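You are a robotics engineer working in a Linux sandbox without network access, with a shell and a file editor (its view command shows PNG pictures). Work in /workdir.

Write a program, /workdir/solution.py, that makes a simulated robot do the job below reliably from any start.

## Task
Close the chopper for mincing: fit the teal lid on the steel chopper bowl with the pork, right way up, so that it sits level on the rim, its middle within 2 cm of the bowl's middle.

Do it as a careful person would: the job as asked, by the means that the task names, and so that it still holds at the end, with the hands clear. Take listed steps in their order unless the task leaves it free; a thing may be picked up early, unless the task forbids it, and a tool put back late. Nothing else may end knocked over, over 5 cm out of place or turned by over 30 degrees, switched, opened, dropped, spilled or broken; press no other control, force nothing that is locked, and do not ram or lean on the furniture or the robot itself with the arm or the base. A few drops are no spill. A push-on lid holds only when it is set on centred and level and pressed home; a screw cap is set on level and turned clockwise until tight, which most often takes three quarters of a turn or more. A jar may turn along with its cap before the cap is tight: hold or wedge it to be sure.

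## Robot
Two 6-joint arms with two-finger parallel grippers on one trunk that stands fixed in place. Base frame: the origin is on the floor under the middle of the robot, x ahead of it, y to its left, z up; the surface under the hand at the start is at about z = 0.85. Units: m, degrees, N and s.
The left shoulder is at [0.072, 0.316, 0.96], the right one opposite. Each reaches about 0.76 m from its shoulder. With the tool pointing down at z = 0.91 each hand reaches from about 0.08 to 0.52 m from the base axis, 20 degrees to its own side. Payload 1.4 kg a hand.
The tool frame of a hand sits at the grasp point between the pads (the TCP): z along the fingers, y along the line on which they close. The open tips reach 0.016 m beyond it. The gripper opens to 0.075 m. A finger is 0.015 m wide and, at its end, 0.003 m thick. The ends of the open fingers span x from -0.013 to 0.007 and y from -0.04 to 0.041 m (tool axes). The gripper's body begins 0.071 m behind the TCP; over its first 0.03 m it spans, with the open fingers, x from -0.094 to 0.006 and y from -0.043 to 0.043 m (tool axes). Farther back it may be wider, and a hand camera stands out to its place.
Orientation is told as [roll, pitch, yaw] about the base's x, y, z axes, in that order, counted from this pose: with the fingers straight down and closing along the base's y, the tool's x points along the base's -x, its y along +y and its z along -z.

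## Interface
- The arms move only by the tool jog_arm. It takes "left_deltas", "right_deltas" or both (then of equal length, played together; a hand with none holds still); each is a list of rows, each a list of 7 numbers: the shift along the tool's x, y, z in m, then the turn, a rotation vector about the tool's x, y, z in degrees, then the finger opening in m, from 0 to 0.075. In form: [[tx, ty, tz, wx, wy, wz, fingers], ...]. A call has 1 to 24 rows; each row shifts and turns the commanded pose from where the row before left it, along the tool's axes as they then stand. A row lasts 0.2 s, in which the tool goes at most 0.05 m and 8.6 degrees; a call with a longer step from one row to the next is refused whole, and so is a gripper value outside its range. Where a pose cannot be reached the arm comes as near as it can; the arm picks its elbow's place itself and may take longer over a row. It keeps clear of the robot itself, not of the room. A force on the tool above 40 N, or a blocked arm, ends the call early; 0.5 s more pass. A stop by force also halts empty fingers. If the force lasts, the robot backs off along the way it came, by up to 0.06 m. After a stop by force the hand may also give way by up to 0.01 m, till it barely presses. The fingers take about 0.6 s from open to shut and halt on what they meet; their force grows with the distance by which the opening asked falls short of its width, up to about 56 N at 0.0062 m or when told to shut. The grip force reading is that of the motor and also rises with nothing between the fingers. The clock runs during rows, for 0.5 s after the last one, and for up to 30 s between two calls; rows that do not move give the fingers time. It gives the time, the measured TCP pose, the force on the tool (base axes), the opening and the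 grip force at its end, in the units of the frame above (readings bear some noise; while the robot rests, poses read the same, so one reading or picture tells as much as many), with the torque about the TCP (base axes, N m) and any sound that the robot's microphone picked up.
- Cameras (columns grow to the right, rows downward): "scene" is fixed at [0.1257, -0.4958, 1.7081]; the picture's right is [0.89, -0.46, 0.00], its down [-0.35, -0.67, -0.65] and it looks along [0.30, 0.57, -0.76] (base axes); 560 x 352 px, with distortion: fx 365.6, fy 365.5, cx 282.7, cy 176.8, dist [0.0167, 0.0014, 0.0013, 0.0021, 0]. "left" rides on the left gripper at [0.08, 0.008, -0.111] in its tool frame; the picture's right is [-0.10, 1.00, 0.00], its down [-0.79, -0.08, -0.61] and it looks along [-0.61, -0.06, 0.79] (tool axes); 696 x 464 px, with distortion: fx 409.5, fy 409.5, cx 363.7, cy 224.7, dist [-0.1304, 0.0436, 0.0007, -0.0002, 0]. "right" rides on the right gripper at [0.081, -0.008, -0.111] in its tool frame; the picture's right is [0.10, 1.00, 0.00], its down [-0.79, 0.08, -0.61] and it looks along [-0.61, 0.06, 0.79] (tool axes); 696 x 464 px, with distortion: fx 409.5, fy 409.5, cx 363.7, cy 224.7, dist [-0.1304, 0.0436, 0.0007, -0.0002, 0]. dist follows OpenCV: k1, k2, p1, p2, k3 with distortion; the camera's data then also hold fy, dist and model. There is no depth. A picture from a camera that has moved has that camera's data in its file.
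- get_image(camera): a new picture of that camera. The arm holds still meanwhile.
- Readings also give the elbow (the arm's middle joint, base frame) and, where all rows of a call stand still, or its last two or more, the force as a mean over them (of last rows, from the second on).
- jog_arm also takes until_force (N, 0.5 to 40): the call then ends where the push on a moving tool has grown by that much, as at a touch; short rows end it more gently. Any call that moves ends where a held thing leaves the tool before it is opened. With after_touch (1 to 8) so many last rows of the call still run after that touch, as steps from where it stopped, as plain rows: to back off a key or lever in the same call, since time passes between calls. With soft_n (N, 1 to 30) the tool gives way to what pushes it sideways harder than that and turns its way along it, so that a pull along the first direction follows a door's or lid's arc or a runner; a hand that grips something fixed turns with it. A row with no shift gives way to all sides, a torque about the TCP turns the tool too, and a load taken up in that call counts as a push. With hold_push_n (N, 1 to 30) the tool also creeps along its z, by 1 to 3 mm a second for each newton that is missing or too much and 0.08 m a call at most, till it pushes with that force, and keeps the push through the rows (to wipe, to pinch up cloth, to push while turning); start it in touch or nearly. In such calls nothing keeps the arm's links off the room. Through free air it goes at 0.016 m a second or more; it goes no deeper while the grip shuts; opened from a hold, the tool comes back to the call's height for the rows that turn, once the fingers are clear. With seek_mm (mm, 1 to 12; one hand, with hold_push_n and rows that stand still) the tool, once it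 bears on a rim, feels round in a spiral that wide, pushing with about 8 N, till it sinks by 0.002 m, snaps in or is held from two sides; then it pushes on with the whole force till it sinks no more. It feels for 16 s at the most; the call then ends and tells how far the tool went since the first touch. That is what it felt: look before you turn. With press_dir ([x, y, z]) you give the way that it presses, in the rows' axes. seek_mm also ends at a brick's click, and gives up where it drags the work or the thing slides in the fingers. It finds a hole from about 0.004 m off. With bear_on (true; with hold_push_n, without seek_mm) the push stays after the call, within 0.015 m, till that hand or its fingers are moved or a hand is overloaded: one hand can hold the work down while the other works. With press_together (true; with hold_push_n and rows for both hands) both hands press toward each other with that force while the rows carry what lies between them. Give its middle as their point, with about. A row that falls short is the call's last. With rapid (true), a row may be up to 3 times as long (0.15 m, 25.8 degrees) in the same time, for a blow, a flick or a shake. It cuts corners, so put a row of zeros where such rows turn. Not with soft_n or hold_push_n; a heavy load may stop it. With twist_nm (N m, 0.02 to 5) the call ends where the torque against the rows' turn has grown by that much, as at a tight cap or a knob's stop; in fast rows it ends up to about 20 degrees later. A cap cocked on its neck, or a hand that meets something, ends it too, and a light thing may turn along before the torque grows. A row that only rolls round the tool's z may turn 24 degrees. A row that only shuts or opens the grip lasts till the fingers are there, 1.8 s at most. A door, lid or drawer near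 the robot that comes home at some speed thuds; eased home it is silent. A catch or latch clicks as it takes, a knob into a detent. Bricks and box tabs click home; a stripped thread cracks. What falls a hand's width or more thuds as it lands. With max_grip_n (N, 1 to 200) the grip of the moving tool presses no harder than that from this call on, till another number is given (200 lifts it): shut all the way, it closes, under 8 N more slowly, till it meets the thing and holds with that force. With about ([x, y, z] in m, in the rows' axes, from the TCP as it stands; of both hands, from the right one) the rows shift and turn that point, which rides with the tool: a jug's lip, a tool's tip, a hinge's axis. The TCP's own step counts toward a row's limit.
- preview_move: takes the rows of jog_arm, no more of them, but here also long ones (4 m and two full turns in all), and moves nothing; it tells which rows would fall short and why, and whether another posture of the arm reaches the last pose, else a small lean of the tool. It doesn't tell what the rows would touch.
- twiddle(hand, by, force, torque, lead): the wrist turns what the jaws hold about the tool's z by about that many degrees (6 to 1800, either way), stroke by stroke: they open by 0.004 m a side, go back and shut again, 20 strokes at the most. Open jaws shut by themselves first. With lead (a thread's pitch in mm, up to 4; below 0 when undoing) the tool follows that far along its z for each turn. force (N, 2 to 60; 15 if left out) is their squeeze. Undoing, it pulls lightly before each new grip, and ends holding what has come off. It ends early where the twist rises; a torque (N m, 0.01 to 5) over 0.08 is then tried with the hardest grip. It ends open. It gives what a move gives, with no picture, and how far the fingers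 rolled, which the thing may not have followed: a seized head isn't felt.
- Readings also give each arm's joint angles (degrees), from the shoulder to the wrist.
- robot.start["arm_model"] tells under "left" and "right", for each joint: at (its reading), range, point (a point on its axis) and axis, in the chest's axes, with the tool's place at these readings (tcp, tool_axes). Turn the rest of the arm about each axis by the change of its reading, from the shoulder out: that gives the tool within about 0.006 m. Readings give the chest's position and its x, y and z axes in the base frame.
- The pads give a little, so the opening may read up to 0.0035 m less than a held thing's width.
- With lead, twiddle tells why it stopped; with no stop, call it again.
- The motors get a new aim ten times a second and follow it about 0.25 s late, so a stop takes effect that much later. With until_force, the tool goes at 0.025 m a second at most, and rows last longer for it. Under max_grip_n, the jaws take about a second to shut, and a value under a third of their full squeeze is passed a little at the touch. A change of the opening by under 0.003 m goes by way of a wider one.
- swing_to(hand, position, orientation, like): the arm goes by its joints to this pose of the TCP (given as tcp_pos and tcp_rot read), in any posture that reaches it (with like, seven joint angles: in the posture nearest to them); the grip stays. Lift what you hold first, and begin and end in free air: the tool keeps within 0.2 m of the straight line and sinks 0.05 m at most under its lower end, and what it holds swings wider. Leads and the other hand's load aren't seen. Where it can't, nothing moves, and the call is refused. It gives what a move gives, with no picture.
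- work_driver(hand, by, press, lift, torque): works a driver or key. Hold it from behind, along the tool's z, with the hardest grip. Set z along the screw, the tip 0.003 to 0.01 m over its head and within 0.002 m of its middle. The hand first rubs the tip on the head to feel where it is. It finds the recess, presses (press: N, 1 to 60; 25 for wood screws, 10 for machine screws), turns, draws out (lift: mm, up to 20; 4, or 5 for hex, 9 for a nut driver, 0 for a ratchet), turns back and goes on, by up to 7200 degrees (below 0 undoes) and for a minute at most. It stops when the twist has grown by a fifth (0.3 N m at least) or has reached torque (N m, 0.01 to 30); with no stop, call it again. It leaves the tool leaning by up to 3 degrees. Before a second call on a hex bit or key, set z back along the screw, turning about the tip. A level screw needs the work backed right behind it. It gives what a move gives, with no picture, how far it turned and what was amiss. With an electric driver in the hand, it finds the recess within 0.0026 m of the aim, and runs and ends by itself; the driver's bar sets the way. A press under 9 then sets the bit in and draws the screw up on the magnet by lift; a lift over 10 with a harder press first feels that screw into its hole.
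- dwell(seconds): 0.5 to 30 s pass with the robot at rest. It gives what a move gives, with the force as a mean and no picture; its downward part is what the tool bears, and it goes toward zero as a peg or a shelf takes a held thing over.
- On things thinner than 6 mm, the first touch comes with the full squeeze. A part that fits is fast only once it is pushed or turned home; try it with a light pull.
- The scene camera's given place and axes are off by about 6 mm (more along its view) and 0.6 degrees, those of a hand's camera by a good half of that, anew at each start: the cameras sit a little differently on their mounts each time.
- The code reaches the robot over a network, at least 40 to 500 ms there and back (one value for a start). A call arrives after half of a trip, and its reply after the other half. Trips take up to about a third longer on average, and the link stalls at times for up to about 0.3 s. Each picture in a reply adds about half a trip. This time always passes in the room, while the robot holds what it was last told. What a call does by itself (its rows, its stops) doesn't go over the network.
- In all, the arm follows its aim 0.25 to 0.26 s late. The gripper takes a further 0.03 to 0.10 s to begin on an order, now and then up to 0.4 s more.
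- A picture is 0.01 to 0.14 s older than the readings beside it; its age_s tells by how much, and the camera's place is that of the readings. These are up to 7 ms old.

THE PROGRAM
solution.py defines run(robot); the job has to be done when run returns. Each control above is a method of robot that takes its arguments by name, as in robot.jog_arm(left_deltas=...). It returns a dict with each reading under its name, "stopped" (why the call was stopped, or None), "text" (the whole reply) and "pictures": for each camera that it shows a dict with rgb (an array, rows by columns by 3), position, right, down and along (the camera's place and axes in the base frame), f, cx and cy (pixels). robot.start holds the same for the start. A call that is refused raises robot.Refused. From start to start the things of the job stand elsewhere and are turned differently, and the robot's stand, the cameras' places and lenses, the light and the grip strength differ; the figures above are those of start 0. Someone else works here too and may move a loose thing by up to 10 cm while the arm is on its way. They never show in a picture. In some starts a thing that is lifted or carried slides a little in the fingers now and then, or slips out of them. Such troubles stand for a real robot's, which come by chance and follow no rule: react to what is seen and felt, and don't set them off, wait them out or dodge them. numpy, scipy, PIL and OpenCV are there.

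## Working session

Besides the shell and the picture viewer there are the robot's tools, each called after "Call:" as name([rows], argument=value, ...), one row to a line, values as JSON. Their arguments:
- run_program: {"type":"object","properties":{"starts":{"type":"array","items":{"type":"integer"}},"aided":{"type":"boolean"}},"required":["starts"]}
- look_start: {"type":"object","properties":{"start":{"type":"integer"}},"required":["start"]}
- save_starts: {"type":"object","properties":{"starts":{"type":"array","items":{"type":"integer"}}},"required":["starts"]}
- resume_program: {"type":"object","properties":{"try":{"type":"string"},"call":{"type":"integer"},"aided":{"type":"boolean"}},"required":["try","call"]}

Start 0 reads:
time: 0.0
left_tcp_pos: [0.246, 0.6036, 0.8846]
left_tcp_rot: [0.9, 0.0, 0.2]
left_ft_force: [-0.3, 0.9, 0.4]
left_torque: [0.01, -0.01, 0.01]
left_grip_width: 0.0748
left_grip_force: 0.1
left_joint angles: [-52.6, 26.1, 0.0, 94.3, 58.9, 90.5, -52.5]
left_elbow: [0.1432, 0.4075, 1.1981]
right_tcp_pos: [0.3975, -0.3003, 0.8845]
right_tcp_rot: [0.3, 0.0, 0.1]
right_ft_force: [-1.4, 0.1, -0.5]
right_torque: [0.0, 0.0, 0.02]
right_grip_width: 0.0752
right_grip_force: 0.0
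right_joint angles: [-0.2, 26.8, 0.0, 93.3, 59.9, 89.7, -0.3]
right_elbow: [0.1987, -0.3009, 1.1948]
chest position: [-0.0, 0.0001, 0.9598]
chest axes: [[1.0, 0.0, 0.0], [0.0, 1.0, 0.0], [0.0, 0.0, 1.0]]
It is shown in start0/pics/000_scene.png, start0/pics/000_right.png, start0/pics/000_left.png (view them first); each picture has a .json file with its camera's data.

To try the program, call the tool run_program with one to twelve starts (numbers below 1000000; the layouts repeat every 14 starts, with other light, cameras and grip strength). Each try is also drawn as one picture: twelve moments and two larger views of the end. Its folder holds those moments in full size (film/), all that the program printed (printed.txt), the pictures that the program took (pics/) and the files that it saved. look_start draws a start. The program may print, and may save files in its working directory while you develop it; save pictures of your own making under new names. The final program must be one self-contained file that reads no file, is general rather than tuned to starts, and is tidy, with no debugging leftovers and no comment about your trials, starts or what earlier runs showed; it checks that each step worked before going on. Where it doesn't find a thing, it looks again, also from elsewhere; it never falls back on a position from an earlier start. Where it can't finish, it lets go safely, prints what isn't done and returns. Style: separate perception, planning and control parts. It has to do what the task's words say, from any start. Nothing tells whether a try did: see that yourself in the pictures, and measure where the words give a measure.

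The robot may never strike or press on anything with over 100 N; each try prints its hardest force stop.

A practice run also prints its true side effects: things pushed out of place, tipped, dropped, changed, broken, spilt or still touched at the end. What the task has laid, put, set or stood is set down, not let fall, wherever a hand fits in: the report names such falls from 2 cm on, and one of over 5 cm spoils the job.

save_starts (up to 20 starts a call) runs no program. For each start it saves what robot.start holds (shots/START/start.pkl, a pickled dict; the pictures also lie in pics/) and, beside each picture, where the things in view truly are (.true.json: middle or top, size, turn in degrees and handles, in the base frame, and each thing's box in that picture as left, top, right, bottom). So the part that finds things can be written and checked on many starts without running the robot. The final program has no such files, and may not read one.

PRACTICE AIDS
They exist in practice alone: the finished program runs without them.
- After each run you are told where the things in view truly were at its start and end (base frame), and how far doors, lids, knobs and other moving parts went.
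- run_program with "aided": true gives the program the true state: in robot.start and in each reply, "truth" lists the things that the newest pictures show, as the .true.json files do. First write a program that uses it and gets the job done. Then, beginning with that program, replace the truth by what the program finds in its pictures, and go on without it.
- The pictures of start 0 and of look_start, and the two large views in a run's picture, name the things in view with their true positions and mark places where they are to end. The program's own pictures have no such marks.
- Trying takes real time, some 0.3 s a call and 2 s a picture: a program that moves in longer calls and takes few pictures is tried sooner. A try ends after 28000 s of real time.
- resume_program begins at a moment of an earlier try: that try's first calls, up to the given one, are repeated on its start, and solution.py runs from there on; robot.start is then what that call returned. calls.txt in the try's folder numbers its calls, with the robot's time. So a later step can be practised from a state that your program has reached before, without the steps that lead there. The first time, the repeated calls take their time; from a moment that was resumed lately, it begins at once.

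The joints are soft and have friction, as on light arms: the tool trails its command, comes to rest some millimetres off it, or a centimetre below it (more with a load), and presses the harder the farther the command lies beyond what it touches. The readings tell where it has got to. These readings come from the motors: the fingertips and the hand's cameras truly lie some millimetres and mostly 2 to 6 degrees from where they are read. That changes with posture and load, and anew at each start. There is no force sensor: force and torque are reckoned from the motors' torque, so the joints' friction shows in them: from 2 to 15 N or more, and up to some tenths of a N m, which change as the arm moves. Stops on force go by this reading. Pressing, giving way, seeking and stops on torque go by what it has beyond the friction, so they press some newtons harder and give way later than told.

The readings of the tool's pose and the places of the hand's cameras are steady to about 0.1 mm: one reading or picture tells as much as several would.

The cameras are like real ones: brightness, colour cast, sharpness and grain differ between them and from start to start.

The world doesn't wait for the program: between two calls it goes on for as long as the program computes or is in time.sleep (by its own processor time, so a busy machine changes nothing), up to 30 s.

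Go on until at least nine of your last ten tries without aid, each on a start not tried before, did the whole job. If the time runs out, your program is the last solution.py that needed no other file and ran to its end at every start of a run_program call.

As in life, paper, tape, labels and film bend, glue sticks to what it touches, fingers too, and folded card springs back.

```bash
cd /workdir; ls -laR . | head -50; cat start0/pics/*.json
```

```text
.:
total 16
drwxr-xr-x  4 agent agent 4096 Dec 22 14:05 .
drwxr-xr-x 22 root  root  4096 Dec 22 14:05 ..
drwxr-xr-x  2 agent agent 4096 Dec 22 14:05 pics
drwxr-xr-x  3 agent agent 4096 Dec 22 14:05 start0

./pics:
total 8
drwxr-xr-x 2 agent agent 4096 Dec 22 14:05 .
drwxr-xr-x 4 agent agent 4096 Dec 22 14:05 ..

./start0:
total 12
drwxr-xr-x 3 agent agent 4096 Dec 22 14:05 .
drwxr-xr-x 4 agent agent 4096 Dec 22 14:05 ..
drwxr-xr-x 2 agent agent 4096 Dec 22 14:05 pics

./start0/pics:
total 1020
drwxr-xr-x 2 agent agent   4096 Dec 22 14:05 .
drwxr-xr-x 3 agent agent   4096 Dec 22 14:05 ..
-rw-r--r-- 1 agent agent    277 Jan  1  1970 000_left.json
-rw-r--r-- 1 agent agent 361782 Jan  1  1970 000_left.png
-rw-r--r-- 1 agent agent    278 Jan  1  1970 000_right.json
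-rw-r--r-- 1 agent agent 339331 Jan  1  1970 000_right.png
-rw-r--r-- 1 agent agent    275 Jan  1  1970 000_scene.json
-rw-r--r-- 1 agent agent 318702 Jan  1  1970 000_scene.png
{"position": [0.1646, 0.6104, 0.9961], "right": [0.0956, 0.9953, 0.0147], "down": [0.7863, -0.0846, 0.612], "along": [0.6103, -0.0468, -0.7908], "f": 409.5, "cx": 363.7, "cy": 224.7, "fy": 409.5, "dist": [-0.1304, 0.0436, 0.0007, -0.0002, 0], "model": "radial", "age_s": 0.023}{"position": [0.3172, -0.3086, 0.9944], "right": [-0.0989, 0.9951, 0.0055], "down": [0.7859, 0.0747, 0.6138], "along": [0.6104, 0.0651, -0.7894], "f": 409.5, "cx": 363.7, "cy": 224.7, "fy": 409.5, "dist": [-0.1304, 0.0436, 0.0007, -0.0002, 0], "model": "radial", "age_s": 0.028}{"position": [0.1257, -0.4958, 1.7081], "right": [0.8859, -0.464, 0.0], "down": [-0.3532, -0.6744, -0.6484], "along": [0.3008, 0.5744, -0.7613], "f": 365.6, "cx": 282.7, "cy": 176.8, "fy": 365.5, "dist": [0.0167, 0.0014, 0.0013, 0.0021, 0], "model": "radial", "age_s": 0.026}
```

View /workdir/start0/pics/000_scene.png

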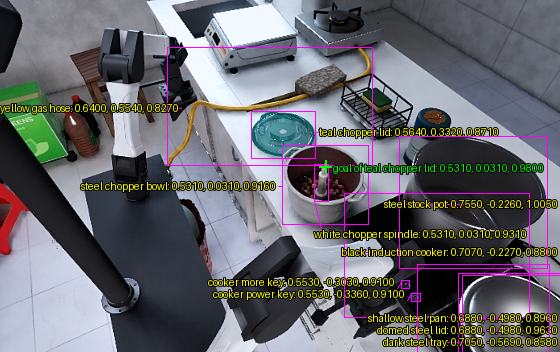

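View /workdir/start0/pics/000_right.png

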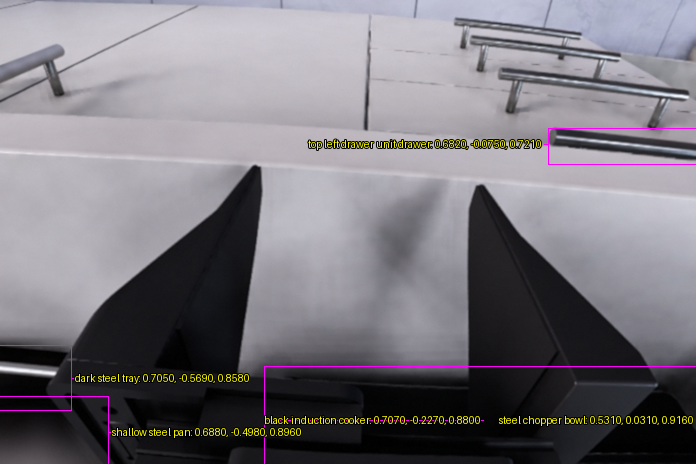

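View /workdir/start0/pics/000_left.png

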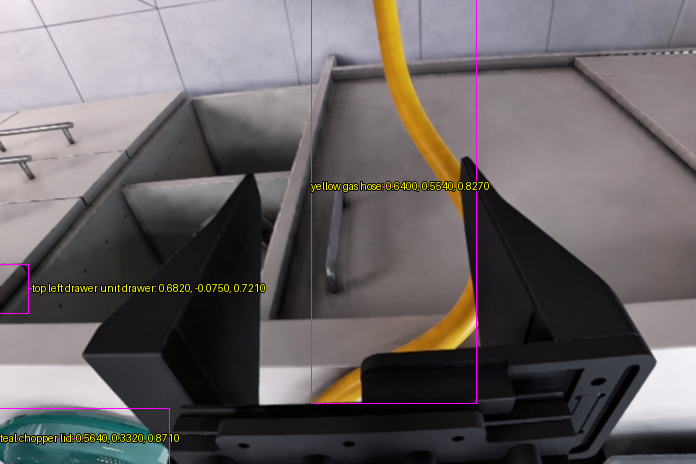

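Call:
save_starts(starts=[0,1,2,3,4,5,6,7,8,9,10,11,12,13,14,15,16,17,18,19])

```text
shots/0: start.pkl, pics/000_scene.true.json, pics/000_right.true.json, pics/000_left.true.json
shots/1: start.pkl, pics/000_scene.true.json, pics/000_right.true.json, pics/000_left.true.json
shots/2: start.pkl, pics/000_scene.true.json, pics/000_right.true.json, pics/000_left.true.json
shots/3: start.pkl, pics/000_scene.true.json, pics/000_right.true.json, pics/000_left.true.json
shots/4: start.pkl, pics/000_scene.true.json, pics/000_right.true.json, pics/000_left.true.json
shots/5: start.pkl, pics/000_scene.true.json, pics/000_right.true.json, pics/000_left.true.json
shots/6: start.pkl, pics/000_scene.true.json, pics/000_right.true.json, pics/000_left.true.json
shots/7: start.pkl, pics/000_scene.true.json, pics/000_right.true.json, pics/000_left.true.json
shots/8: start.pkl, pics/000_scene.true.json, pics/000_right.true.json, pics/000_left.true.json
shots/9: start.pkl, pics/000_scene.true.json, pics/000_right.true.json, pics/000_left.true.json
shots/10: start.pkl, pics/000_scene.true.json, pics/000_right.true.json, pics/000_left.true.json
shots/11: start.pkl, pics/000_scene.true.json, pics/000_right.true.json, pics/000_left.true.json
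shots/12: start.pkl, pics/000_scene.true.json, pics/000_right.true.json, pics/000_left.true.json
shots/13: start.pkl, pics/000_scene.true.json, pics/000_right.true.json, pics/000_left.true.json
shots/14: start.pkl, pics/000_scene.true.json, pics/000_right.true.json, pics/000_left.true.json
shots/15: start.pkl, pics/000_scene.true.json, pics/000_right.true.json, pics/000_left.true.json
shots/16: start.pkl, pics/000_scene.true.json, pics/000_right.true.json, pics/000_left.true.json
shots/17: start.pkl, pics/000_scene.true.json, pics/000_right.true.json, pics/000_left.true.json
shots/18: start.pkl, pics/000_scene.true.json, pics/000_right.true.json, pics/000_left.true.json
shots/19: start.pkl, pics/000_scene.true.json, pics/000_right.true.json, pics/000_left.true.json
```

```bash
cd /workdir; ls -R shots | head -30; ls pics | head; nproc; free -g; python3 -c "import numpy, scipy, cv2, PIL; print(numpy.__version__, scipy.__version__, cv2.__version__, PIL.__version__)"; python3 --version; pip list 2>/dev/null
```

```text
shots:
0
1
10
11
12
13
14
15
16
17
18
19
2
3
4
5
6
7
8
9

shots/0:
pics
start.pkl

shots/0/pics:
000_left.json
000_left.png
000_left.true.json
2
               total        used        free      shared  buff/cache   available
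Mem:               3           0           3           0           0           3
Swap:              0           0           0
2.3.5 1.16.1 4.12.0 12.3.0
Python 3.13.15
```

```bash
cd /workdir; cat shots/0/pics/000_scene.true.json; echo; python3 -c "
import pickle
d=pickle.load(open('shots/0/start.pkl','rb'))
for k,v in d.items():
    if k=='pictures':
        for c,p in v.items():
            print(c,{a:(b.shape if a=='rgb' else b) for a,b in p.items()})
    else: print(k,repr(v))
"
```

```text
{"time_s": 0.0, "things": [{"name": "teal chopper lid", "centre": [0.564, 0.332, 0.871], "size": [0.251, 0.218, 0.042], "yaw": -90.0, "tilt": 0, "foot_top_z": [0.85, 0.892], "box": [251, 111, 315, 158]}, {"name": "chopper bowl rim", "top": [0.531, 0.031, 0.98], "size": [0.04, 0.04], "yaw": -90.0}, {"name": "cooker more key", "centre": [0.553, -0.303, 0.91], "handles": [[0.553, -0.303, 0.911]], "moves": "slides", "axis": [0.0, 0.0, -1.0], "now": -0.0, "shut_open": [0.0, 0.002], "box": [401, 280, 409, 288]}, {"name": "cooker power key", "centre": [0.553, -0.336, 0.91], "handles": [[0.553, -0.336, 0.911]], "moves": "slides", "axis": [0.0, 0.0, -1.0], "now": -0.0, "shut_open": [0.0, 0.002], "box": [411, 293, 420, 301]}, {"name": "black induction cooker", "centre": [0.707, -0.227, 0.88], "size": [0.28, 0.36, 0.06], "yaw": -90.0, "tilt": 0, "foot_top_z": [0.85, 0.91], "box": [344, 193, 529, 317]}, {"name": "shallow steel pan", "centre": [0.688, -0.498, 0.896], "size": [0.251, 0.251, 0.084], "yaw": -90.0, "tilt": 0, "foot_top_z": [0.854, 0.938], "box": [458, 273, 572, 358]}, {"name": "domed steel lid", "centre": [0.688, -0.498, 0.963], "size": [0.24, 0.24, 0.059], "yaw": -90.0, "tilt": 0, "foot_top_z": [0.934, 0.993], "handles": [[0.688, -0.498, 0.986]], "box": [462, 275, 572, 358]}, {"name":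 "white chopper spindle", "centre": [0.531, 0.031, 0.931], "size": [0.038, 0.038, 0.154], "yaw": -90.0, "tilt": 0, "foot_top_z": [0.854, 1.008], "box": [314, 164, 328, 201]}, {"name": "steel chopper bowl", "centre": [0.531, 0.031, 0.916], "size": [0.261, 0.211, 0.131], "yaw": -66.0, "tilt": 0, "foot_top_z": [0.85, 0.981], "box": [282, 145, 368, 224]}, {"name": "steel stock pot", "centre": [0.755, -0.226, 1.005], "size": [0.275, 0.275, 0.19], "yaw": -90.0, "tilt": 0, "foot_top_z": [0.91, 1.1], "box": [399, 136, 547, 268]}, {"name": "yellow gas hose", "centre": [0.64, 0.554, 0.827], "corners": [[1.1, 0.648, 0.88], [0.188, 0.605, 0.635], [0.188, 0.605, 0.635], [1.061, 0.519, 0.859]], "top_z": 0.88, "box": [167, 47, 372, 165]}, {"name": "top left drawer unit drawer", "centre": [0.682, -0.075, 0.721], "handles": [[0.427, -0.075, 0.738]], "moves": "slides", "axis": [-1.0, 0.0, 0.0], "now": 0.0, "shut_open": [0.0, 0.495]}, {"name": "dark steel tray", "centre": [0.705, -0.569, 0.858], "size": [0.385, 0.325, 0.016], "yaw": -90.0, "tilt": 0, "foot_top_z": [0.85, 0.866], "box": [417, 264, 549, 357]}]}
stopped None
text 'time: 0.0\nleft_tcp_pos: [0.246, 0.6036, 0.8846]\nleft_tcp_rot: [0.9, 0.0, 0.2]\nleft_ft_force: [-0.3, 0.9, 0.4]\nleft_torque: [0.01, -0.01, 0.01]\nleft_grip_width: 0.0748\nleft_grip_force: 0.1\nleft_joint angles: [-52.6, 26.1, 0.0, 94.3, 58.9, 90.5, -52.5]\nleft_elbow: [0.1432, 0.4075, 1.1981]\nright_tcp_pos: [0.3975, -0.3003, 0.8845]\nright_tcp_rot: [0.3, 0.0, 0.1]\nright_ft_force: [-1.4, 0.1, -0.5]\nright_torque: [0.0, 0.0, 0.02]\nright_grip_width: 0.0752\nright_grip_force: 0.0\nright_joint angles: [-0.2, 26.8, 0.0, 93.3, 59.9, 89.7, -0.3]\nright_elbow: [0.1987, -0.3009, 1.1948]\nchest position: [-0.0, 0.0001, 0.9598]\nchest axes: [[1.0, 0.0, 0.0], [0.0, 1.0, 0.0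], [0.0, 0.0, 1.0]]'
time 0.0
left_tcp_pos [0.246, 0.6036, 0.8846]
left_tcp_rot [0.9, 0.0, 0.2]
left_ft_force [-0.3, 0.9, 0.4]
left_torque [0.01, -0.01, 0.01]
left_grip_width 0.0748
left_grip_force 0.1
left_joint angles [-52.6, 26.1, 0.0, 94.3, 58.9, 90.5, -52.5]
left_elbow [0.1432, 0.4075, 1.1981]
right_tcp_pos [0.3975, -0.3003, 0.8845]
right_tcp_rot [0.3, 0.0, 0.1]
right_ft_force [-1.4, 0.1, -0.5]
right_torque [0.0, 0.0, 0.02]
right_grip_width 0.0752
right_grip_force 0.0
right_joint angles [-0.2, 26.8, 0.0, 93.3, 59.9, 89.7, -0.3]
right_elbow [0.1987, -0.3009, 1.1948]
chest position [-0.0, 0.0001, 0.9598]
chest axes [[1.0, 0.0, 0.0], [0.0, 1.0, 0.0], [0.0, 0.0, 1.0]]
scene {'position': array([ 0.1257, -0.4958,  1.7081]), 'right': array([ 0.8859, -0.464 ,  0.    ]), 'down': array([-0.3532, -0.6744, -0.6484]), 'along': array([ 0.3008,  0.5744, -0.7613]), 'f': 365.6, 'cx': 282.7, 'cy': 176.8, 'fy': 365.5, 'dist': array([0.0167, 0.0014, 0.0013, 0.0021, 0.    ]), 'model': 'radial', 'age_s': 0.026, 'rgb': (352, 560, 3)}
right {'position': array([ 0.3172, -0.3086,  0.9944]), 'right': array([-0.0989,  0.9951,  0.0055]), 'down': array([0.7859, 0.0747, 0.6138]), 'along': array([ 0.6104,  0.0651, -0.7894]), 'f': 409.5, 'cx': 363.7, 'cy': 224.7, 'fy': 409.5, 'dist': array([-0.1304,  0.0436,  0.0007, -0.0002,  0.    ]), 'model': 'radial', 'age_s': 0.028, 'rgb': (464, 696, 3)}
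left {'position': array([0.1646, 0.6104, 0.9961]), 'right': array([0.0956, 0.9953, 0.0147]), 'down': array([ 0.7863, -0.0846,  0.612 ]), 'along': array([ 0.6103, -0.0468, -0.7908]), 'f': 409.5, 'cx': 363.7, 'cy': 224.7, 'fy': 409.5, 'dist': array([-0.1304,  0.0436,  0.0007, -0.0002,  0.    ]), 'model': 'radial', 'age_s': 0.023, 'rgb': (464, 696, 3)}
arm_model {'left': {'at': [-52.64, 26.14, 0.0, 94.26, 58.9, 90.5, -52.48], 'range': [[-148.0, 173.0], [-88.0, 118.0], [0.0, 0.0], [2.0, 175.0], [-88.0, 88.0], [2.0, 178.0], [-118.0, 118.0]], 'point': [[0.06, 0.3, -0.0409], [0.0722, 0.3159, 0.0], [0.0722, 0.3159, 0.0], [0.1427, 0.4083, 0.237], [0.2894, 0.6004, 0.1648], [0.3139, 0.6326, 0.0913], [0.2899, 0.6017, 0.0555]], 'axis': [[0.0, 0.0, -1.0], [-0.7949, 0.6068, 0.0], [0.0, 0.0, 0.0], [-0.7949, 0.6068, 0.0], [-0.7949, 0.6068, 0.0], [0.6067, 0.7948, 0.0123], [-0.0005, -0.0151, 0.9999]], 'slides': [False, False, False, False, False, False, False], 'tcp': [0.246, 0.6036, -0.0755], 'tool_axes': [[-1.0, -0.0028, -0.0005], [-0.0028, 0.9999, 0.0151], [0.0005, 0.0151, -0.9999]]}, 'right': {'at': [-0.18, 26.83, 0.0, 93.27, 59.87, 89.67, -0.31], 'range': [[-148.0, 173.0], [-88.0, 118.0], [0.0, 0.0], [2.0, 175.0], [-88.0, 88.0], [2.0, 178.0], [-118.0, 118.0]], 'point': [[0.06, -0.3, -0.0409], [0.08, -0.3, 0.0], [0.08, -0.3, 0.0], [0.1992, -0.3004, 0.2356], [0.4412, -0.3012, 0.1646], [0.4808, -0.3013, 0.0906], [0.4413, -0.301, 0.0553]], 'axis': [[0.0, 0.0, 1.0], [0.0032, 1.0, 0.0], [0.0, 0.0, 0.0], [0.0032, 1.0, 0.0], [0.0032, 1.0, 0.0], [-1.0, 0.0032, -0.0006], [0.0006, 0.0058, -1.0]], 'slides': [False, False, False, False, False, False, False], 'tcp': [0.3974, -0.3003, -0.0757], 'tool_axes': [[-1.0, -0.0023, -0.0006], [-0.0023, 1.0, 0.0058], [0.0006, 0.0058, -1.0]]}}
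```

```bash
cd /workdir; mkdir -p v; python3 -c "
import pickle, numpy as np, cv2, json
ims=[]
for s in range(20):
    d=pickle.load(open(f'shots/{s}/start.pkl','rb'))
    im=d['pictures']['scene']['rgb'].copy()
    cv2.putText(im,str(s),(5,25),0,0.9,(255,0,0),2)
    ims.append(im)
    print(s,im.shape,d['left_tcp_pos'],d['right_tcp_pos'],d['pictures']['scene']['position'],d['pictures']['scene']['along'],d['pictures']['scene']['f'])
    t=json.load(open(f'shots/{s}/pics/000_scene.true.json'))
    T=t if isinstance(t,list) else t.get('things',t)
    for x in T:
        if 'chopper' in str(x): print('    ',x)
for k in range(0,20,6):
    a=ims[k:k+6]
    while len(a)<6:a.append(np.zeros_like(a[0]))
    m=np.vstack([np.hstack(a[i:i+2]) for i in (0,2,4)])
    cv2.imwrite(f'v/m{k}.png',cv2.resize(m[...,::-1],None,fx=1.4,fy=1.4,interpolation=cv2.INTER_CUBIC))
"
```

```text
0 (352, 560, 3) [0.246, 0.6036, 0.8846] [0.3975, -0.3003, 0.8845] [ 0.1257 -0.4958  1.7081] [ 0.3008  0.5744 -0.7613] 365.6
     {'name': 'teal chopper lid', 'centre': [0.564, 0.332, 0.871], 'size': [0.251, 0.218, 0.042], 'yaw': -90.0, 'tilt': 0, 'foot_top_z': [0.85, 0.892], 'box': [251, 111, 315, 158]}
     {'name': 'chopper bowl rim', 'top': [0.531, 0.031, 0.98], 'size': [0.04, 0.04], 'yaw': -90.0}
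     {'name': 'white chopper spindle', 'centre': [0.531, 0.031, 0.931], 'size': [0.038, 0.038, 0.154], 'yaw': -90.0, 'tilt': 0, 'foot_top_z': [0.854, 1.008], 'box': [314, 164, 328, 201]}
     {'name': 'steel chopper bowl', 'centre': [0.531, 0.031, 0.916], 'size': [0.261, 0.211, 0.131], 'yaw': -66.0, 'tilt': 0, 'foot_top_z': [0.85, 0.981], 'box': [282, 145, 368, 224]}
1 (352, 560, 3) [0.2353, 0.6021, 0.8909] [0.3966, -0.3001, 0.8863] [0.1212 0.9148 1.5886] [ 0.2541 -0.6913 -0.6765] 321.9
     {'name': 'teal chopper lid', 'centre': [0.523, 0.331, 0.871], 'size': [0.251, 0.218, 0.042], 'yaw': -90.0, 'tilt': 0, 'foot_top_z': [0.85, 0.892], 'box': [192, 174, 263, 233]}
     {'name': 'chopper bowl rim', 'top': [0.481, 0.031, 0.98], 'size': [0.04, 0.04], 'yaw': -90.0}
     {'name': 'white chopper spindle', 'centre': [0.481, 0.031, 0.931], 'size': [0.038, 0.038, 0.154], 'yaw': -90.0, 'tilt': 0, 'foot_top_z': [0.854, 1.008], 'box': [271, 113, 279, 137]}
     {'name': 'steel chopper bowl', 'centre': [0.481, 0.031, 0.916], 'size': [0.261, 0.211, 0.131], 'yaw': -66.0, 'tilt': 0, 'foot_top_z': [0.85, 0.981], 'box': [243, 103, 306, 165]}
2 (352, 560, 3) [0.2372, 0.6078, 0.8859] [0.3956, -0.2981, 0.8845] [ 0.6091 -0.4554  1.7951] [-0.2372  0.6098 -0.7562] 467.7
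     {'name': 'teal chopper lid', 'centre': [0.528, 0.334, 0.871], 'size': [0.251, 0.218, 0.042], 'yaw': -90.0, 'tilt': 0, 'foot_top_z': [0.85, 0.892], 'box': [321, 154, 408, 229]}
     {'name': 'chopper bowl rim', 'top': [0.481, 0.031, 0.98], 'size': [0.04, 0.04], 'yaw': -90.0}
     {'name': 'white chopper spindle', 'centre': [0.481, 0.031, 0.931], 'size': [0.038, 0.038, 0.154], 'yaw': -90.0, 'tilt': 0, 'foot_top_z': [0.854, 1.008], 'box': [300, 245, 318, 292]}
     {'name': 'steel chopper bowl', 'centre': [0.481, 0.031, 0.916], 'size': [0.261, 0.211, 0.131], 'yaw': -66.0, 'tilt': 0, 'foot_top_z': [0.85, 0.981], 'box': [258, 205, 365, 322]}
3 (352, 560, 3) [0.2343, 0.6083, 0.8837] [0.3988, -0.3031, 0.8845] [0.9134 0.8538 1.5244] [-0.5176 -0.6813 -0.5175] 467.7
     {'name': 'teal chopper lid', 'centre': [0.532, 0.343, 0.871], 'size': [0.251, 0.218, 0.042], 'yaw': -90.0, 'tilt': 0, 'foot_top_z': [0.85, 0.892], 'box': [222, 257, 338, 346]}
     {'name': 'chopper bowl rim', 'top': [0.481, 0.031, 0.98], 'size': [0.04, 0.04], 'yaw': -90.0}
     {'name': 'white chopper spindle', 'centre': [0.481, 0.031, 0.931], 'size': [0.038, 0.038, 0.154], 'yaw': -90.0, 'tilt': 0, 'foot_top_z': [0.854, 1.008], 'box': [211, 157, 223, 192]}
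     {'name': 'steel chopper bowl', 'centre': [0.481, 0.031, 0.916], 'size': [0.261, 0.211, 0.131], 'yaw': -66.0, 'tilt': 0, 'foot_top_z': [0.85, 0.981], 'box': [168, 147, 268, 235]}
4 (352, 560, 3) [0.2399, 0.6049, 0.8823] [0.3981, -0.302, 0.8845] [0.2103 1.2715 1.7157] [ 0.1787 -0.7919 -0.5839] 467.7
     {'name': 'teal chopper lid', 'centre': [0.556, 0.349, 0.871], 'size': [0.251, 0.218, 0.042], 'yaw': -90.0, 'tilt': 0, 'foot_top_z': [0.85, 0.892], 'box': [193, 195, 273, 256]}
     {'name': 'chopper bowl rim', 'top': [0.531, 0.031, 0.98], 'size': [0.04, 0.04], 'yaw': -90.0}
     {'name': 'white chopper spindle', 'centre': [0.531, 0.031, 0.931], 'size': [0.038, 0.038, 0.154], 'yaw': -90.0, 'tilt': 0, 'foot_top_z': [0.854, 1.008], 'box': [266, 122, 274, 147]}
     {'name': 'steel chopper bowl', 'centre': [0.531, 0.031, 0.916], 'size': [0.261, 0.211, 0.131], 'yaw': -66.0, 'tilt': 0, 'foot_top_z': [0.85, 0.981], 'box': [235, 112, 304, 178]}
5 (352, 560, 3) [0.397, 0.3011, 0.8849] [0.3974, -0.3001, 0.8843] [1.1834 0.4115 1.516 ] [-0.774  -0.2821 -0.5668] 465.8
     {'name': 'teal chopper lid', 'centre': [0.625, 0.291, 0.871], 'size': [0.251, 0.218, 0.042], 'yaw': -90.0, 'tilt': 0, 'foot_top_z': [0.85, 0.892], 'box': [255, 256, 393, 355]}
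     {'name': 'chopper bowl rim', 'top': [0.581, -0.019, 0.98], 'size': [0.04, 0.04], 'yaw': -90.0}
     {'name': 'white chopper spindle', 'centre': [0.581, -0.019, 0.931], 'size': [0.038, 0.038, 0.154], 'yaw': -90.0, 'tilt': 0, 'foot_top_z': [0.854, 1.008], 'box': [169, 184, 189, 231]}
     {'name': 'steel chopper bowl', 'centre': [0.581, -0.019, 0.916], 'size': [0.261, 0.211, 0.131], 'yaw': -66.0, 'tilt': 0, 'foot_top_z': [0.85, 0.981], 'box': [105, 166, 242, 276]}
6 (352, 560, 3) [0.2323, 0.6108, 0.8878] [0.3965, -0.3016, 0.8844] [0.202  0.9263 1.6058] [ 0.2024 -0.7602 -0.6174] 438.0
     {'name': 'teal chopper lid', 'centre': [0.509, 0.346, 0.871], 'size': [0.251, 0.218, 0.042], 'yaw': -90.0, 'tilt': 0, 'foot_top_z': [0.85, 0.892], 'box': [163, 222, 264, 311]}
     {'name': 'chopper bowl rim', 'top': [0.481, 0.031, 0.98], 'size': [0.04, 0.04], 'yaw': -90.0}
     {'name': 'white chopper spindle', 'centre': [0.481, 0.031, 0.931], 'size': [0.038, 0.038, 0.154], 'yaw': -90.0, 'tilt': 0, 'foot_top_z': [0.854, 1.008], 'box': [263, 131, 272, 164]}
     {'name': 'steel chopper bowl', 'centre': [0.481, 0.031, 0.916], 'size': [0.261, 0.211, 0.131], 'yaw': -66.0, 'tilt': 0, 'foot_top_z': [0.85, 0.981], 'box': [225, 116, 309, 199]}
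7 (352, 560, 3) [0.232, 0.6079, 0.8827] [0.3976, -0.3028, 0.8843] [0.1813 0.883  1.6461] [ 0.3027 -0.6154 -0.7278] 324.5
     {'name': 'teal chopper lid', 'centre': [0.653, 0.384, 0.871], 'size': [0.251, 0.218, 0.042], 'yaw': -90.0, 'tilt': 0, 'foot_top_z': [0.85, 0.892], 'box': [182, 169, 253, 228]}
     {'name': 'chopper bowl rim', 'top': [0.581, 0.081, 0.98], 'size': [0.04, 0.04], 'yaw': -90.0}
     {'name': 'white chopper spindle', 'centre': [0.581, 0.081, 0.931], 'size': [0.038, 0.038, 0.154], 'yaw': -90.0, 'tilt': 0, 'foot_top_z': [0.854, 1.008], 'box': [277, 112, 287, 138]}
     {'name': 'steel chopper bowl', 'centre': [0.581, 0.081, 0.916], 'size': [0.261, 0.211, 0.131], 'yaw': -66.0, 'tilt': 0, 'foot_top_z': [0.85, 0.981], 'box': [251, 99, 314, 163]}
8 (352, 560, 3) [0.2409, 0.606, 0.8876] [0.3987, -0.3008, 0.8846] [ 0.1955 -0.4866  1.7507] [ 0.2177  0.5621 -0.7979] 353.2
     {'name': 'teal chopper lid', 'centre': [0.558, 0.349, 0.871], 'size': [0.251, 0.218, 0.042], 'yaw': -90.0, 'tilt': 0, 'foot_top_z': [0.85, 0.892], 'box': [259, 100, 321, 149]}
     {'name': 'chopper bowl rim', 'top': [0.531, 0.031, 0.98], 'size': [0.04, 0.04], 'yaw': -90.0}
     {'name': 'white chopper spindle', 'centre': [0.531, 0.031, 0.931], 'size': [0.038, 0.038, 0.154], 'yaw': -90.0, 'tilt': 0, 'foot_top_z': [0.854, 1.008], 'box': [315, 164, 329, 201]}
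     {'name': 'steel chopper bowl', 'centre': [0.531, 0.031, 0.916], 'size': [0.261, 0.211, 0.131], 'yaw': -66.0, 'tilt': 0, 'foot_top_z': [0.85, 0.981], 'box': [286, 143, 366, 220]}
9 (352, 560, 3) [0.2286, 0.6115, 0.8832] [0.3963, -0.3005, 0.8843] [-0.2328  0.5787  2.119 ] [ 0.4462 -0.2909 -0.8463] 467.7
     {'name': 'teal chopper lid', 'centre': [0.608, 0.388, 0.871], 'size': [0.251, 0.218, 0.042], 'yaw': -90.0, 'tilt': 0, 'foot_top_z': [0.85, 0.892], 'box': [162, 143, 236, 201]}
     {'name': 'chopper bowl rim', 'top': [0.581, 0.081, 0.98], 'size': [0.04, 0.04], 'yaw': -90.0}
     {'name': 'white chopper spindle', 'centre': [0.581, 0.081, 0.931], 'size': [0.038, 0.038, 0.154], 'yaw': -90.0, 'tilt': 0, 'foot_top_z': [0.854, 1.008], 'box': [279, 105, 291, 137]}
     {'name': 'steel chopper bowl', 'centre': [0.581, 0.081, 0.916], 'size': [0.261, 0.211, 0.131], 'yaw': -66.0, 'tilt': 0, 'foot_top_z': [0.85, 0.981], 'box': [251, 85, 319, 157]}
10 (352, 560, 3) [0.242, 0.604, 0.8836] [0.3972, -0.2986, 0.8845] [0.1265 0.8902 1.5881] [ 0.3021 -0.6711 -0.677 ] 322.0
     {'name': 'teal chopper lid', 'centre': [0.579, 0.347, 0.871], 'size': [0.251, 0.218, 0.042], 'yaw': -90.0, 'tilt': 0, 'foot_top_z': [0.85, 0.892], 'box': [183, 174, 255, 233]}
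     {'name': 'chopper bowl rim', 'top': [0.531, 0.031, 0.98], 'size': [0.04, 0.04], 'yaw': -90.0}
     {'name': 'white chopper spindle', 'centre': [0.531, 0.031, 0.931], 'size': [0.038, 0.038, 0.154], 'yaw': -90.0, 'tilt': 0, 'foot_top_z': [0.854, 1.008], 'box': [274, 112, 280, 137]}
     {'name': 'steel chopper bowl', 'centre': [0.531, 0.031, 0.916], 'size': [0.261, 0.211, 0.131], 'yaw': -66.0, 'tilt': 0, 'foot_top_z': [0.85, 0.981], 'box': [246, 101, 309, 163]}
11 (352, 560, 3) [0.275, 0.5863, 0.8876] [0.398, -0.2992, 0.8844] [1.036  0.7019 1.6234] [-0.5642 -0.5721 -0.5953] 467.7
     {'name': 'teal chopper lid', 'centre': [0.597, 0.286, 0.871], 'size': [0.251, 0.218, 0.042], 'yaw': -90.0, 'tilt': 0, 'foot_top_z': [0.85, 0.892], 'box': [237, 259, 347, 350]}
     {'name': 'chopper bowl rim', 'top': [0.581, -0.019, 0.98], 'size': [0.04, 0.04], 'yaw': -90.0}
     {'name': 'white chopper spindle', 'centre': [0.581, -0.019, 0.931], 'size': [0.038, 0.038, 0.154], 'yaw': -90.0, 'tilt': 0, 'foot_top_z': [0.854, 1.008], 'box': [195, 173, 210, 213]}
     {'name': 'steel chopper bowl', 'centre': [0.581, -0.019, 0.916], 'size': [0.261, 0.211, 0.131], 'yaw': -66.0, 'tilt': 0, 'foot_top_z': [0.85, 0.981], 'box': [147, 158, 255, 251]}
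12 (352, 560, 3) [0.2229, 0.6141, 0.8827] [0.3941, -0.3005, 0.8848] [-0.0582  0.4012  1.865 ] [ 0.4149 -0.2211 -0.8826] 387.8
     {'name': 'teal chopper lid', 'centre': [0.596, 0.384, 0.871], 'size': [0.251, 0.218, 0.042], 'yaw': -90.0, 'tilt': 0, 'foot_top_z': [0.85, 0.892], 'box': [141, 133, 223, 197]}
     {'name': 'chopper bowl rim', 'top': [0.531, 0.081, 0.98], 'size': [0.04, 0.04], 'yaw': -90.0}
     {'name': 'white chopper spindle', 'centre': [0.531, 0.081, 0.931], 'size': [0.038, 0.038, 0.154], 'yaw': -90.0, 'tilt': 0, 'foot_top_z': [0.854, 1.008], 'box': [277, 109, 289, 145]}
     {'name': 'steel chopper bowl', 'centre': [0.531, 0.081, 0.916], 'size': [0.261, 0.211, 0.131], 'yaw': -66.0, 'tilt': 0, 'foot_top_z': [0.85, 0.981], 'box': [245, 87, 321, 165]}
13 (352, 560, 3) [0.2439, 0.6032, 0.8835] [0.3972, -0.3008, 0.8856] [0.8881 0.8228 1.6107] [-0.4498 -0.657  -0.605 ] 467.7
     {'name': 'teal chopper lid', 'centre': [0.566, 0.342, 0.871], 'size': [0.251, 0.218, 0.042], 'yaw': -90.0, 'tilt': 0, 'foot_top_z': [0.85, 0.892], 'box': [225, 261, 339, 355]}
     {'name': 'chopper bowl rim', 'top': [0.531, 0.031, 0.98], 'size': [0.04, 0.04], 'yaw': -90.0}
     {'name': 'white chopper spindle', 'centre': [0.531, 0.031, 0.931], 'size': [0.038, 0.038, 0.154], 'yaw': -90.0, 'tilt': 0, 'foot_top_z': [0.854, 1.008], 'box': [212, 160, 226, 199]}
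     {'name': 'steel chopper bowl', 'centre': [0.531, 0.031, 0.916], 'size': [0.261, 0.211, 0.131], 'yaw': -66.0, 'tilt': 0, 'foot_top_z': [0.85, 0.981], 'box': [168, 145, 269, 237]}
14 (352, 560, 3) [0.246, 0.6037, 0.8865] [0.3973, -0.3003, 0.8844] [ 0.1804 -0.6342  2.0891] [ 0.1827  0.5197 -0.8346] 467.7
     {'name': 'teal chopper lid', 'centre': [0.564, 0.332, 0.871], 'size': [0.251, 0.218, 0.042], 'yaw': -90.0, 'tilt': 0, 'foot_top_z': [0.85, 0.892], 'box': [267, 96, 330, 151]}
     {'name': 'chopper bowl rim', 'top': [0.531, 0.031, 0.98], 'size': [0.04, 0.04], 'yaw': -90.0}
     {'name': 'white chopper spindle', 'centre': [0.531, 0.031, 0.931], 'size': [0.038, 0.038, 0.154], 'yaw': -90.0, 'tilt': 0, 'foot_top_z': [0.854, 1.008], 'box': [317, 169, 329, 203]}
     {'name': 'steel chopper bowl', 'centre': [0.531, 0.031, 0.916], 'size': [0.261, 0.211, 0.131], 'yaw': -66.0, 'tilt': 0, 'foot_top_z': [0.85, 0.981], 'box': [287, 145, 363, 222]}
15 (352, 560, 3) [0.2356, 0.6022, 0.8939] [0.3954, -0.3025, 0.8853] [1.0515 0.0455 1.8015] [-0.6199  0.1126 -0.7766] 467.7
     {'name': 'teal chopper lid', 'centre': [0.523, 0.331, 0.871], 'size': [0.251, 0.218, 0.042], 'yaw': -90.0, 'tilt': 0, 'foot_top_z': [0.85, 0.892], 'box': [312, 200, 417, 281]}
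     {'name': 'chopper bowl rim', 'top': [0.481, 0.031, 0.98], 'size': [0.04, 0.04], 'yaw': -90.0}
     {'name': 'white chopper spindle', 'centre': [0.481, 0.031, 0.931], 'size': [0.038, 0.038, 0.154], 'yaw': -90.0, 'tilt': 0, 'foot_top_z': [0.854, 1.008], 'box': [226, 205, 243, 251]}
     {'name': 'steel chopper bowl', 'centre': [0.481, 0.031, 0.916], 'size': [0.261, 0.211, 0.131], 'yaw': -66.0, 'tilt': 0, 'foot_top_z': [0.85, 0.981], 'box': [174, 175, 285, 277]}
16 (352, 560, 3) [0.2369, 0.6078, 0.8852] [0.3963, -0.3026, 0.8843] [ 0.0516 -0.6667  2.0258] [ 0.2593  0.5548 -0.7905] 467.7
     {'name': 'teal chopper lid', 'centre': [0.528, 0.334, 0.871], 'size': [0.251, 0.218, 0.042], 'yaw': -90.0, 'tilt': 0, 'foot_top_z': [0.85, 0.892], 'box': [257, 102, 321, 153]}
     {'name': 'chopper bowl rim', 'top': [0.481, 0.031, 0.98], 'size': [0.04, 0.04], 'yaw': -90.0}
     {'name': 'white chopper spindle', 'centre': [0.481, 0.031, 0.931], 'size': [0.038, 0.038, 0.154], 'yaw': -90.0, 'tilt': 0, 'foot_top_z': [0.854, 1.008], 'box': [311, 166, 323, 203]}
     {'name': 'steel chopper bowl', 'centre': [0.481, 0.031, 0.916], 'size': [0.261, 0.211, 0.131], 'yaw': -66.0, 'tilt': 0, 'foot_top_z': [0.85, 0.981], 'box': [280, 145, 359, 222]}
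17 (352, 560, 3) [0.2345, 0.6087, 0.8837] [0.3988, -0.2979, 0.8847] [0.0916 0.8036 1.6822] [ 0.2805 -0.5837 -0.762 ] 320.9
     {'name': 'teal chopper lid', 'centre': [0.532, 0.343, 0.871], 'size': [0.251, 0.218, 0.042], 'yaw': -90.0, 'tilt': 0, 'foot_top_z': [0.85, 0.892], 'box': [183, 169, 252, 230]}
     {'name': 'chopper bowl rim', 'top': [0.481, 0.031, 0.98], 'size': [0.04, 0.04], 'yaw': -90.0}
     {'name': 'white chopper spindle', 'centre': [0.481, 0.031, 0.931], 'size': [0.038, 0.038, 0.154], 'yaw': -90.0, 'tilt': 0, 'foot_top_z': [0.854, 1.008], 'box': [271, 108, 280, 135]}
     {'name': 'steel chopper bowl', 'centre': [0.481, 0.031, 0.916], 'size': [0.261, 0.211, 0.131], 'yaw': -66.0, 'tilt': 0, 'foot_top_z': [0.85, 0.981], 'box': [244, 93, 307, 158]}
18 (352, 560, 3) [0.2397, 0.6054, 0.8829] [0.3982, -0.3005, 0.8844] [0.193  0.7221 1.8021] [ 0.2068 -0.4755 -0.8551] 321.1
     {'name': 'teal chopper lid', 'centre': [0.556, 0.349, 0.871], 'size': [0.251, 0.218, 0.042], 'yaw': -90.0, 'tilt': 0, 'foot_top_z': [0.85, 0.892], 'box': [191, 169, 259, 235]}
     {'name': 'chopper bowl rim', 'top': [0.531, 0.031, 0.98], 'size': [0.04, 0.04], 'yaw': -90.0}
     {'name': 'white chopper spindle', 'centre': [0.531, 0.031, 0.931], 'size': [0.038, 0.038, 0.154], 'yaw': -90.0, 'tilt': 0, 'foot_top_z': [0.854, 1.008], 'box': [266, 104, 276, 133]}
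     {'name': 'steel chopper bowl', 'centre': [0.531, 0.031, 0.916], 'size': [0.261, 0.211, 0.131], 'yaw': -66.0, 'tilt': 0, 'foot_top_z': [0.85, 0.981], 'box': [238, 84, 301, 152]}
19 (352, 560, 3) [0.3971, 0.2989, 0.8847] [0.3973, -0.3006, 0.8842] [ 0.3442 -0.4722  1.7196] [ 0.1947  0.6805 -0.7064] 467.7
     {'name': 'teal chopper lid', 'centre': [0.625, 0.291, 0.871], 'size': [0.251, 0.218, 0.042], 'yaw': -90.0, 'tilt': 0, 'foot_top_z': [0.85, 0.892], 'box': [265, 150, 351, 219]}
     {'name': 'chopper bowl rim', 'top': [0.581, -0.019, 0.98], 'size': [0.04, 0.04], 'yaw': -90.0}
     {'name': 'white chopper spindle', 'centre': [0.581, -0.019, 0.931], 'size': [0.038, 0.038, 0.154], 'yaw': -90.0, 'tilt': 0, 'foot_top_z': [0.854, 1.008], 'box': [325, 249, 345, 302]}
     {'name': 'steel chopper bowl', 'centre': [0.581, -0.019, 0.916], 'size': [0.261, 0.211, 0.131], 'yaw': -66.0, 'tilt': 0, 'foot_top_z': [0.85, 0.981], 'box': [282, 215, 398, 334]}
```

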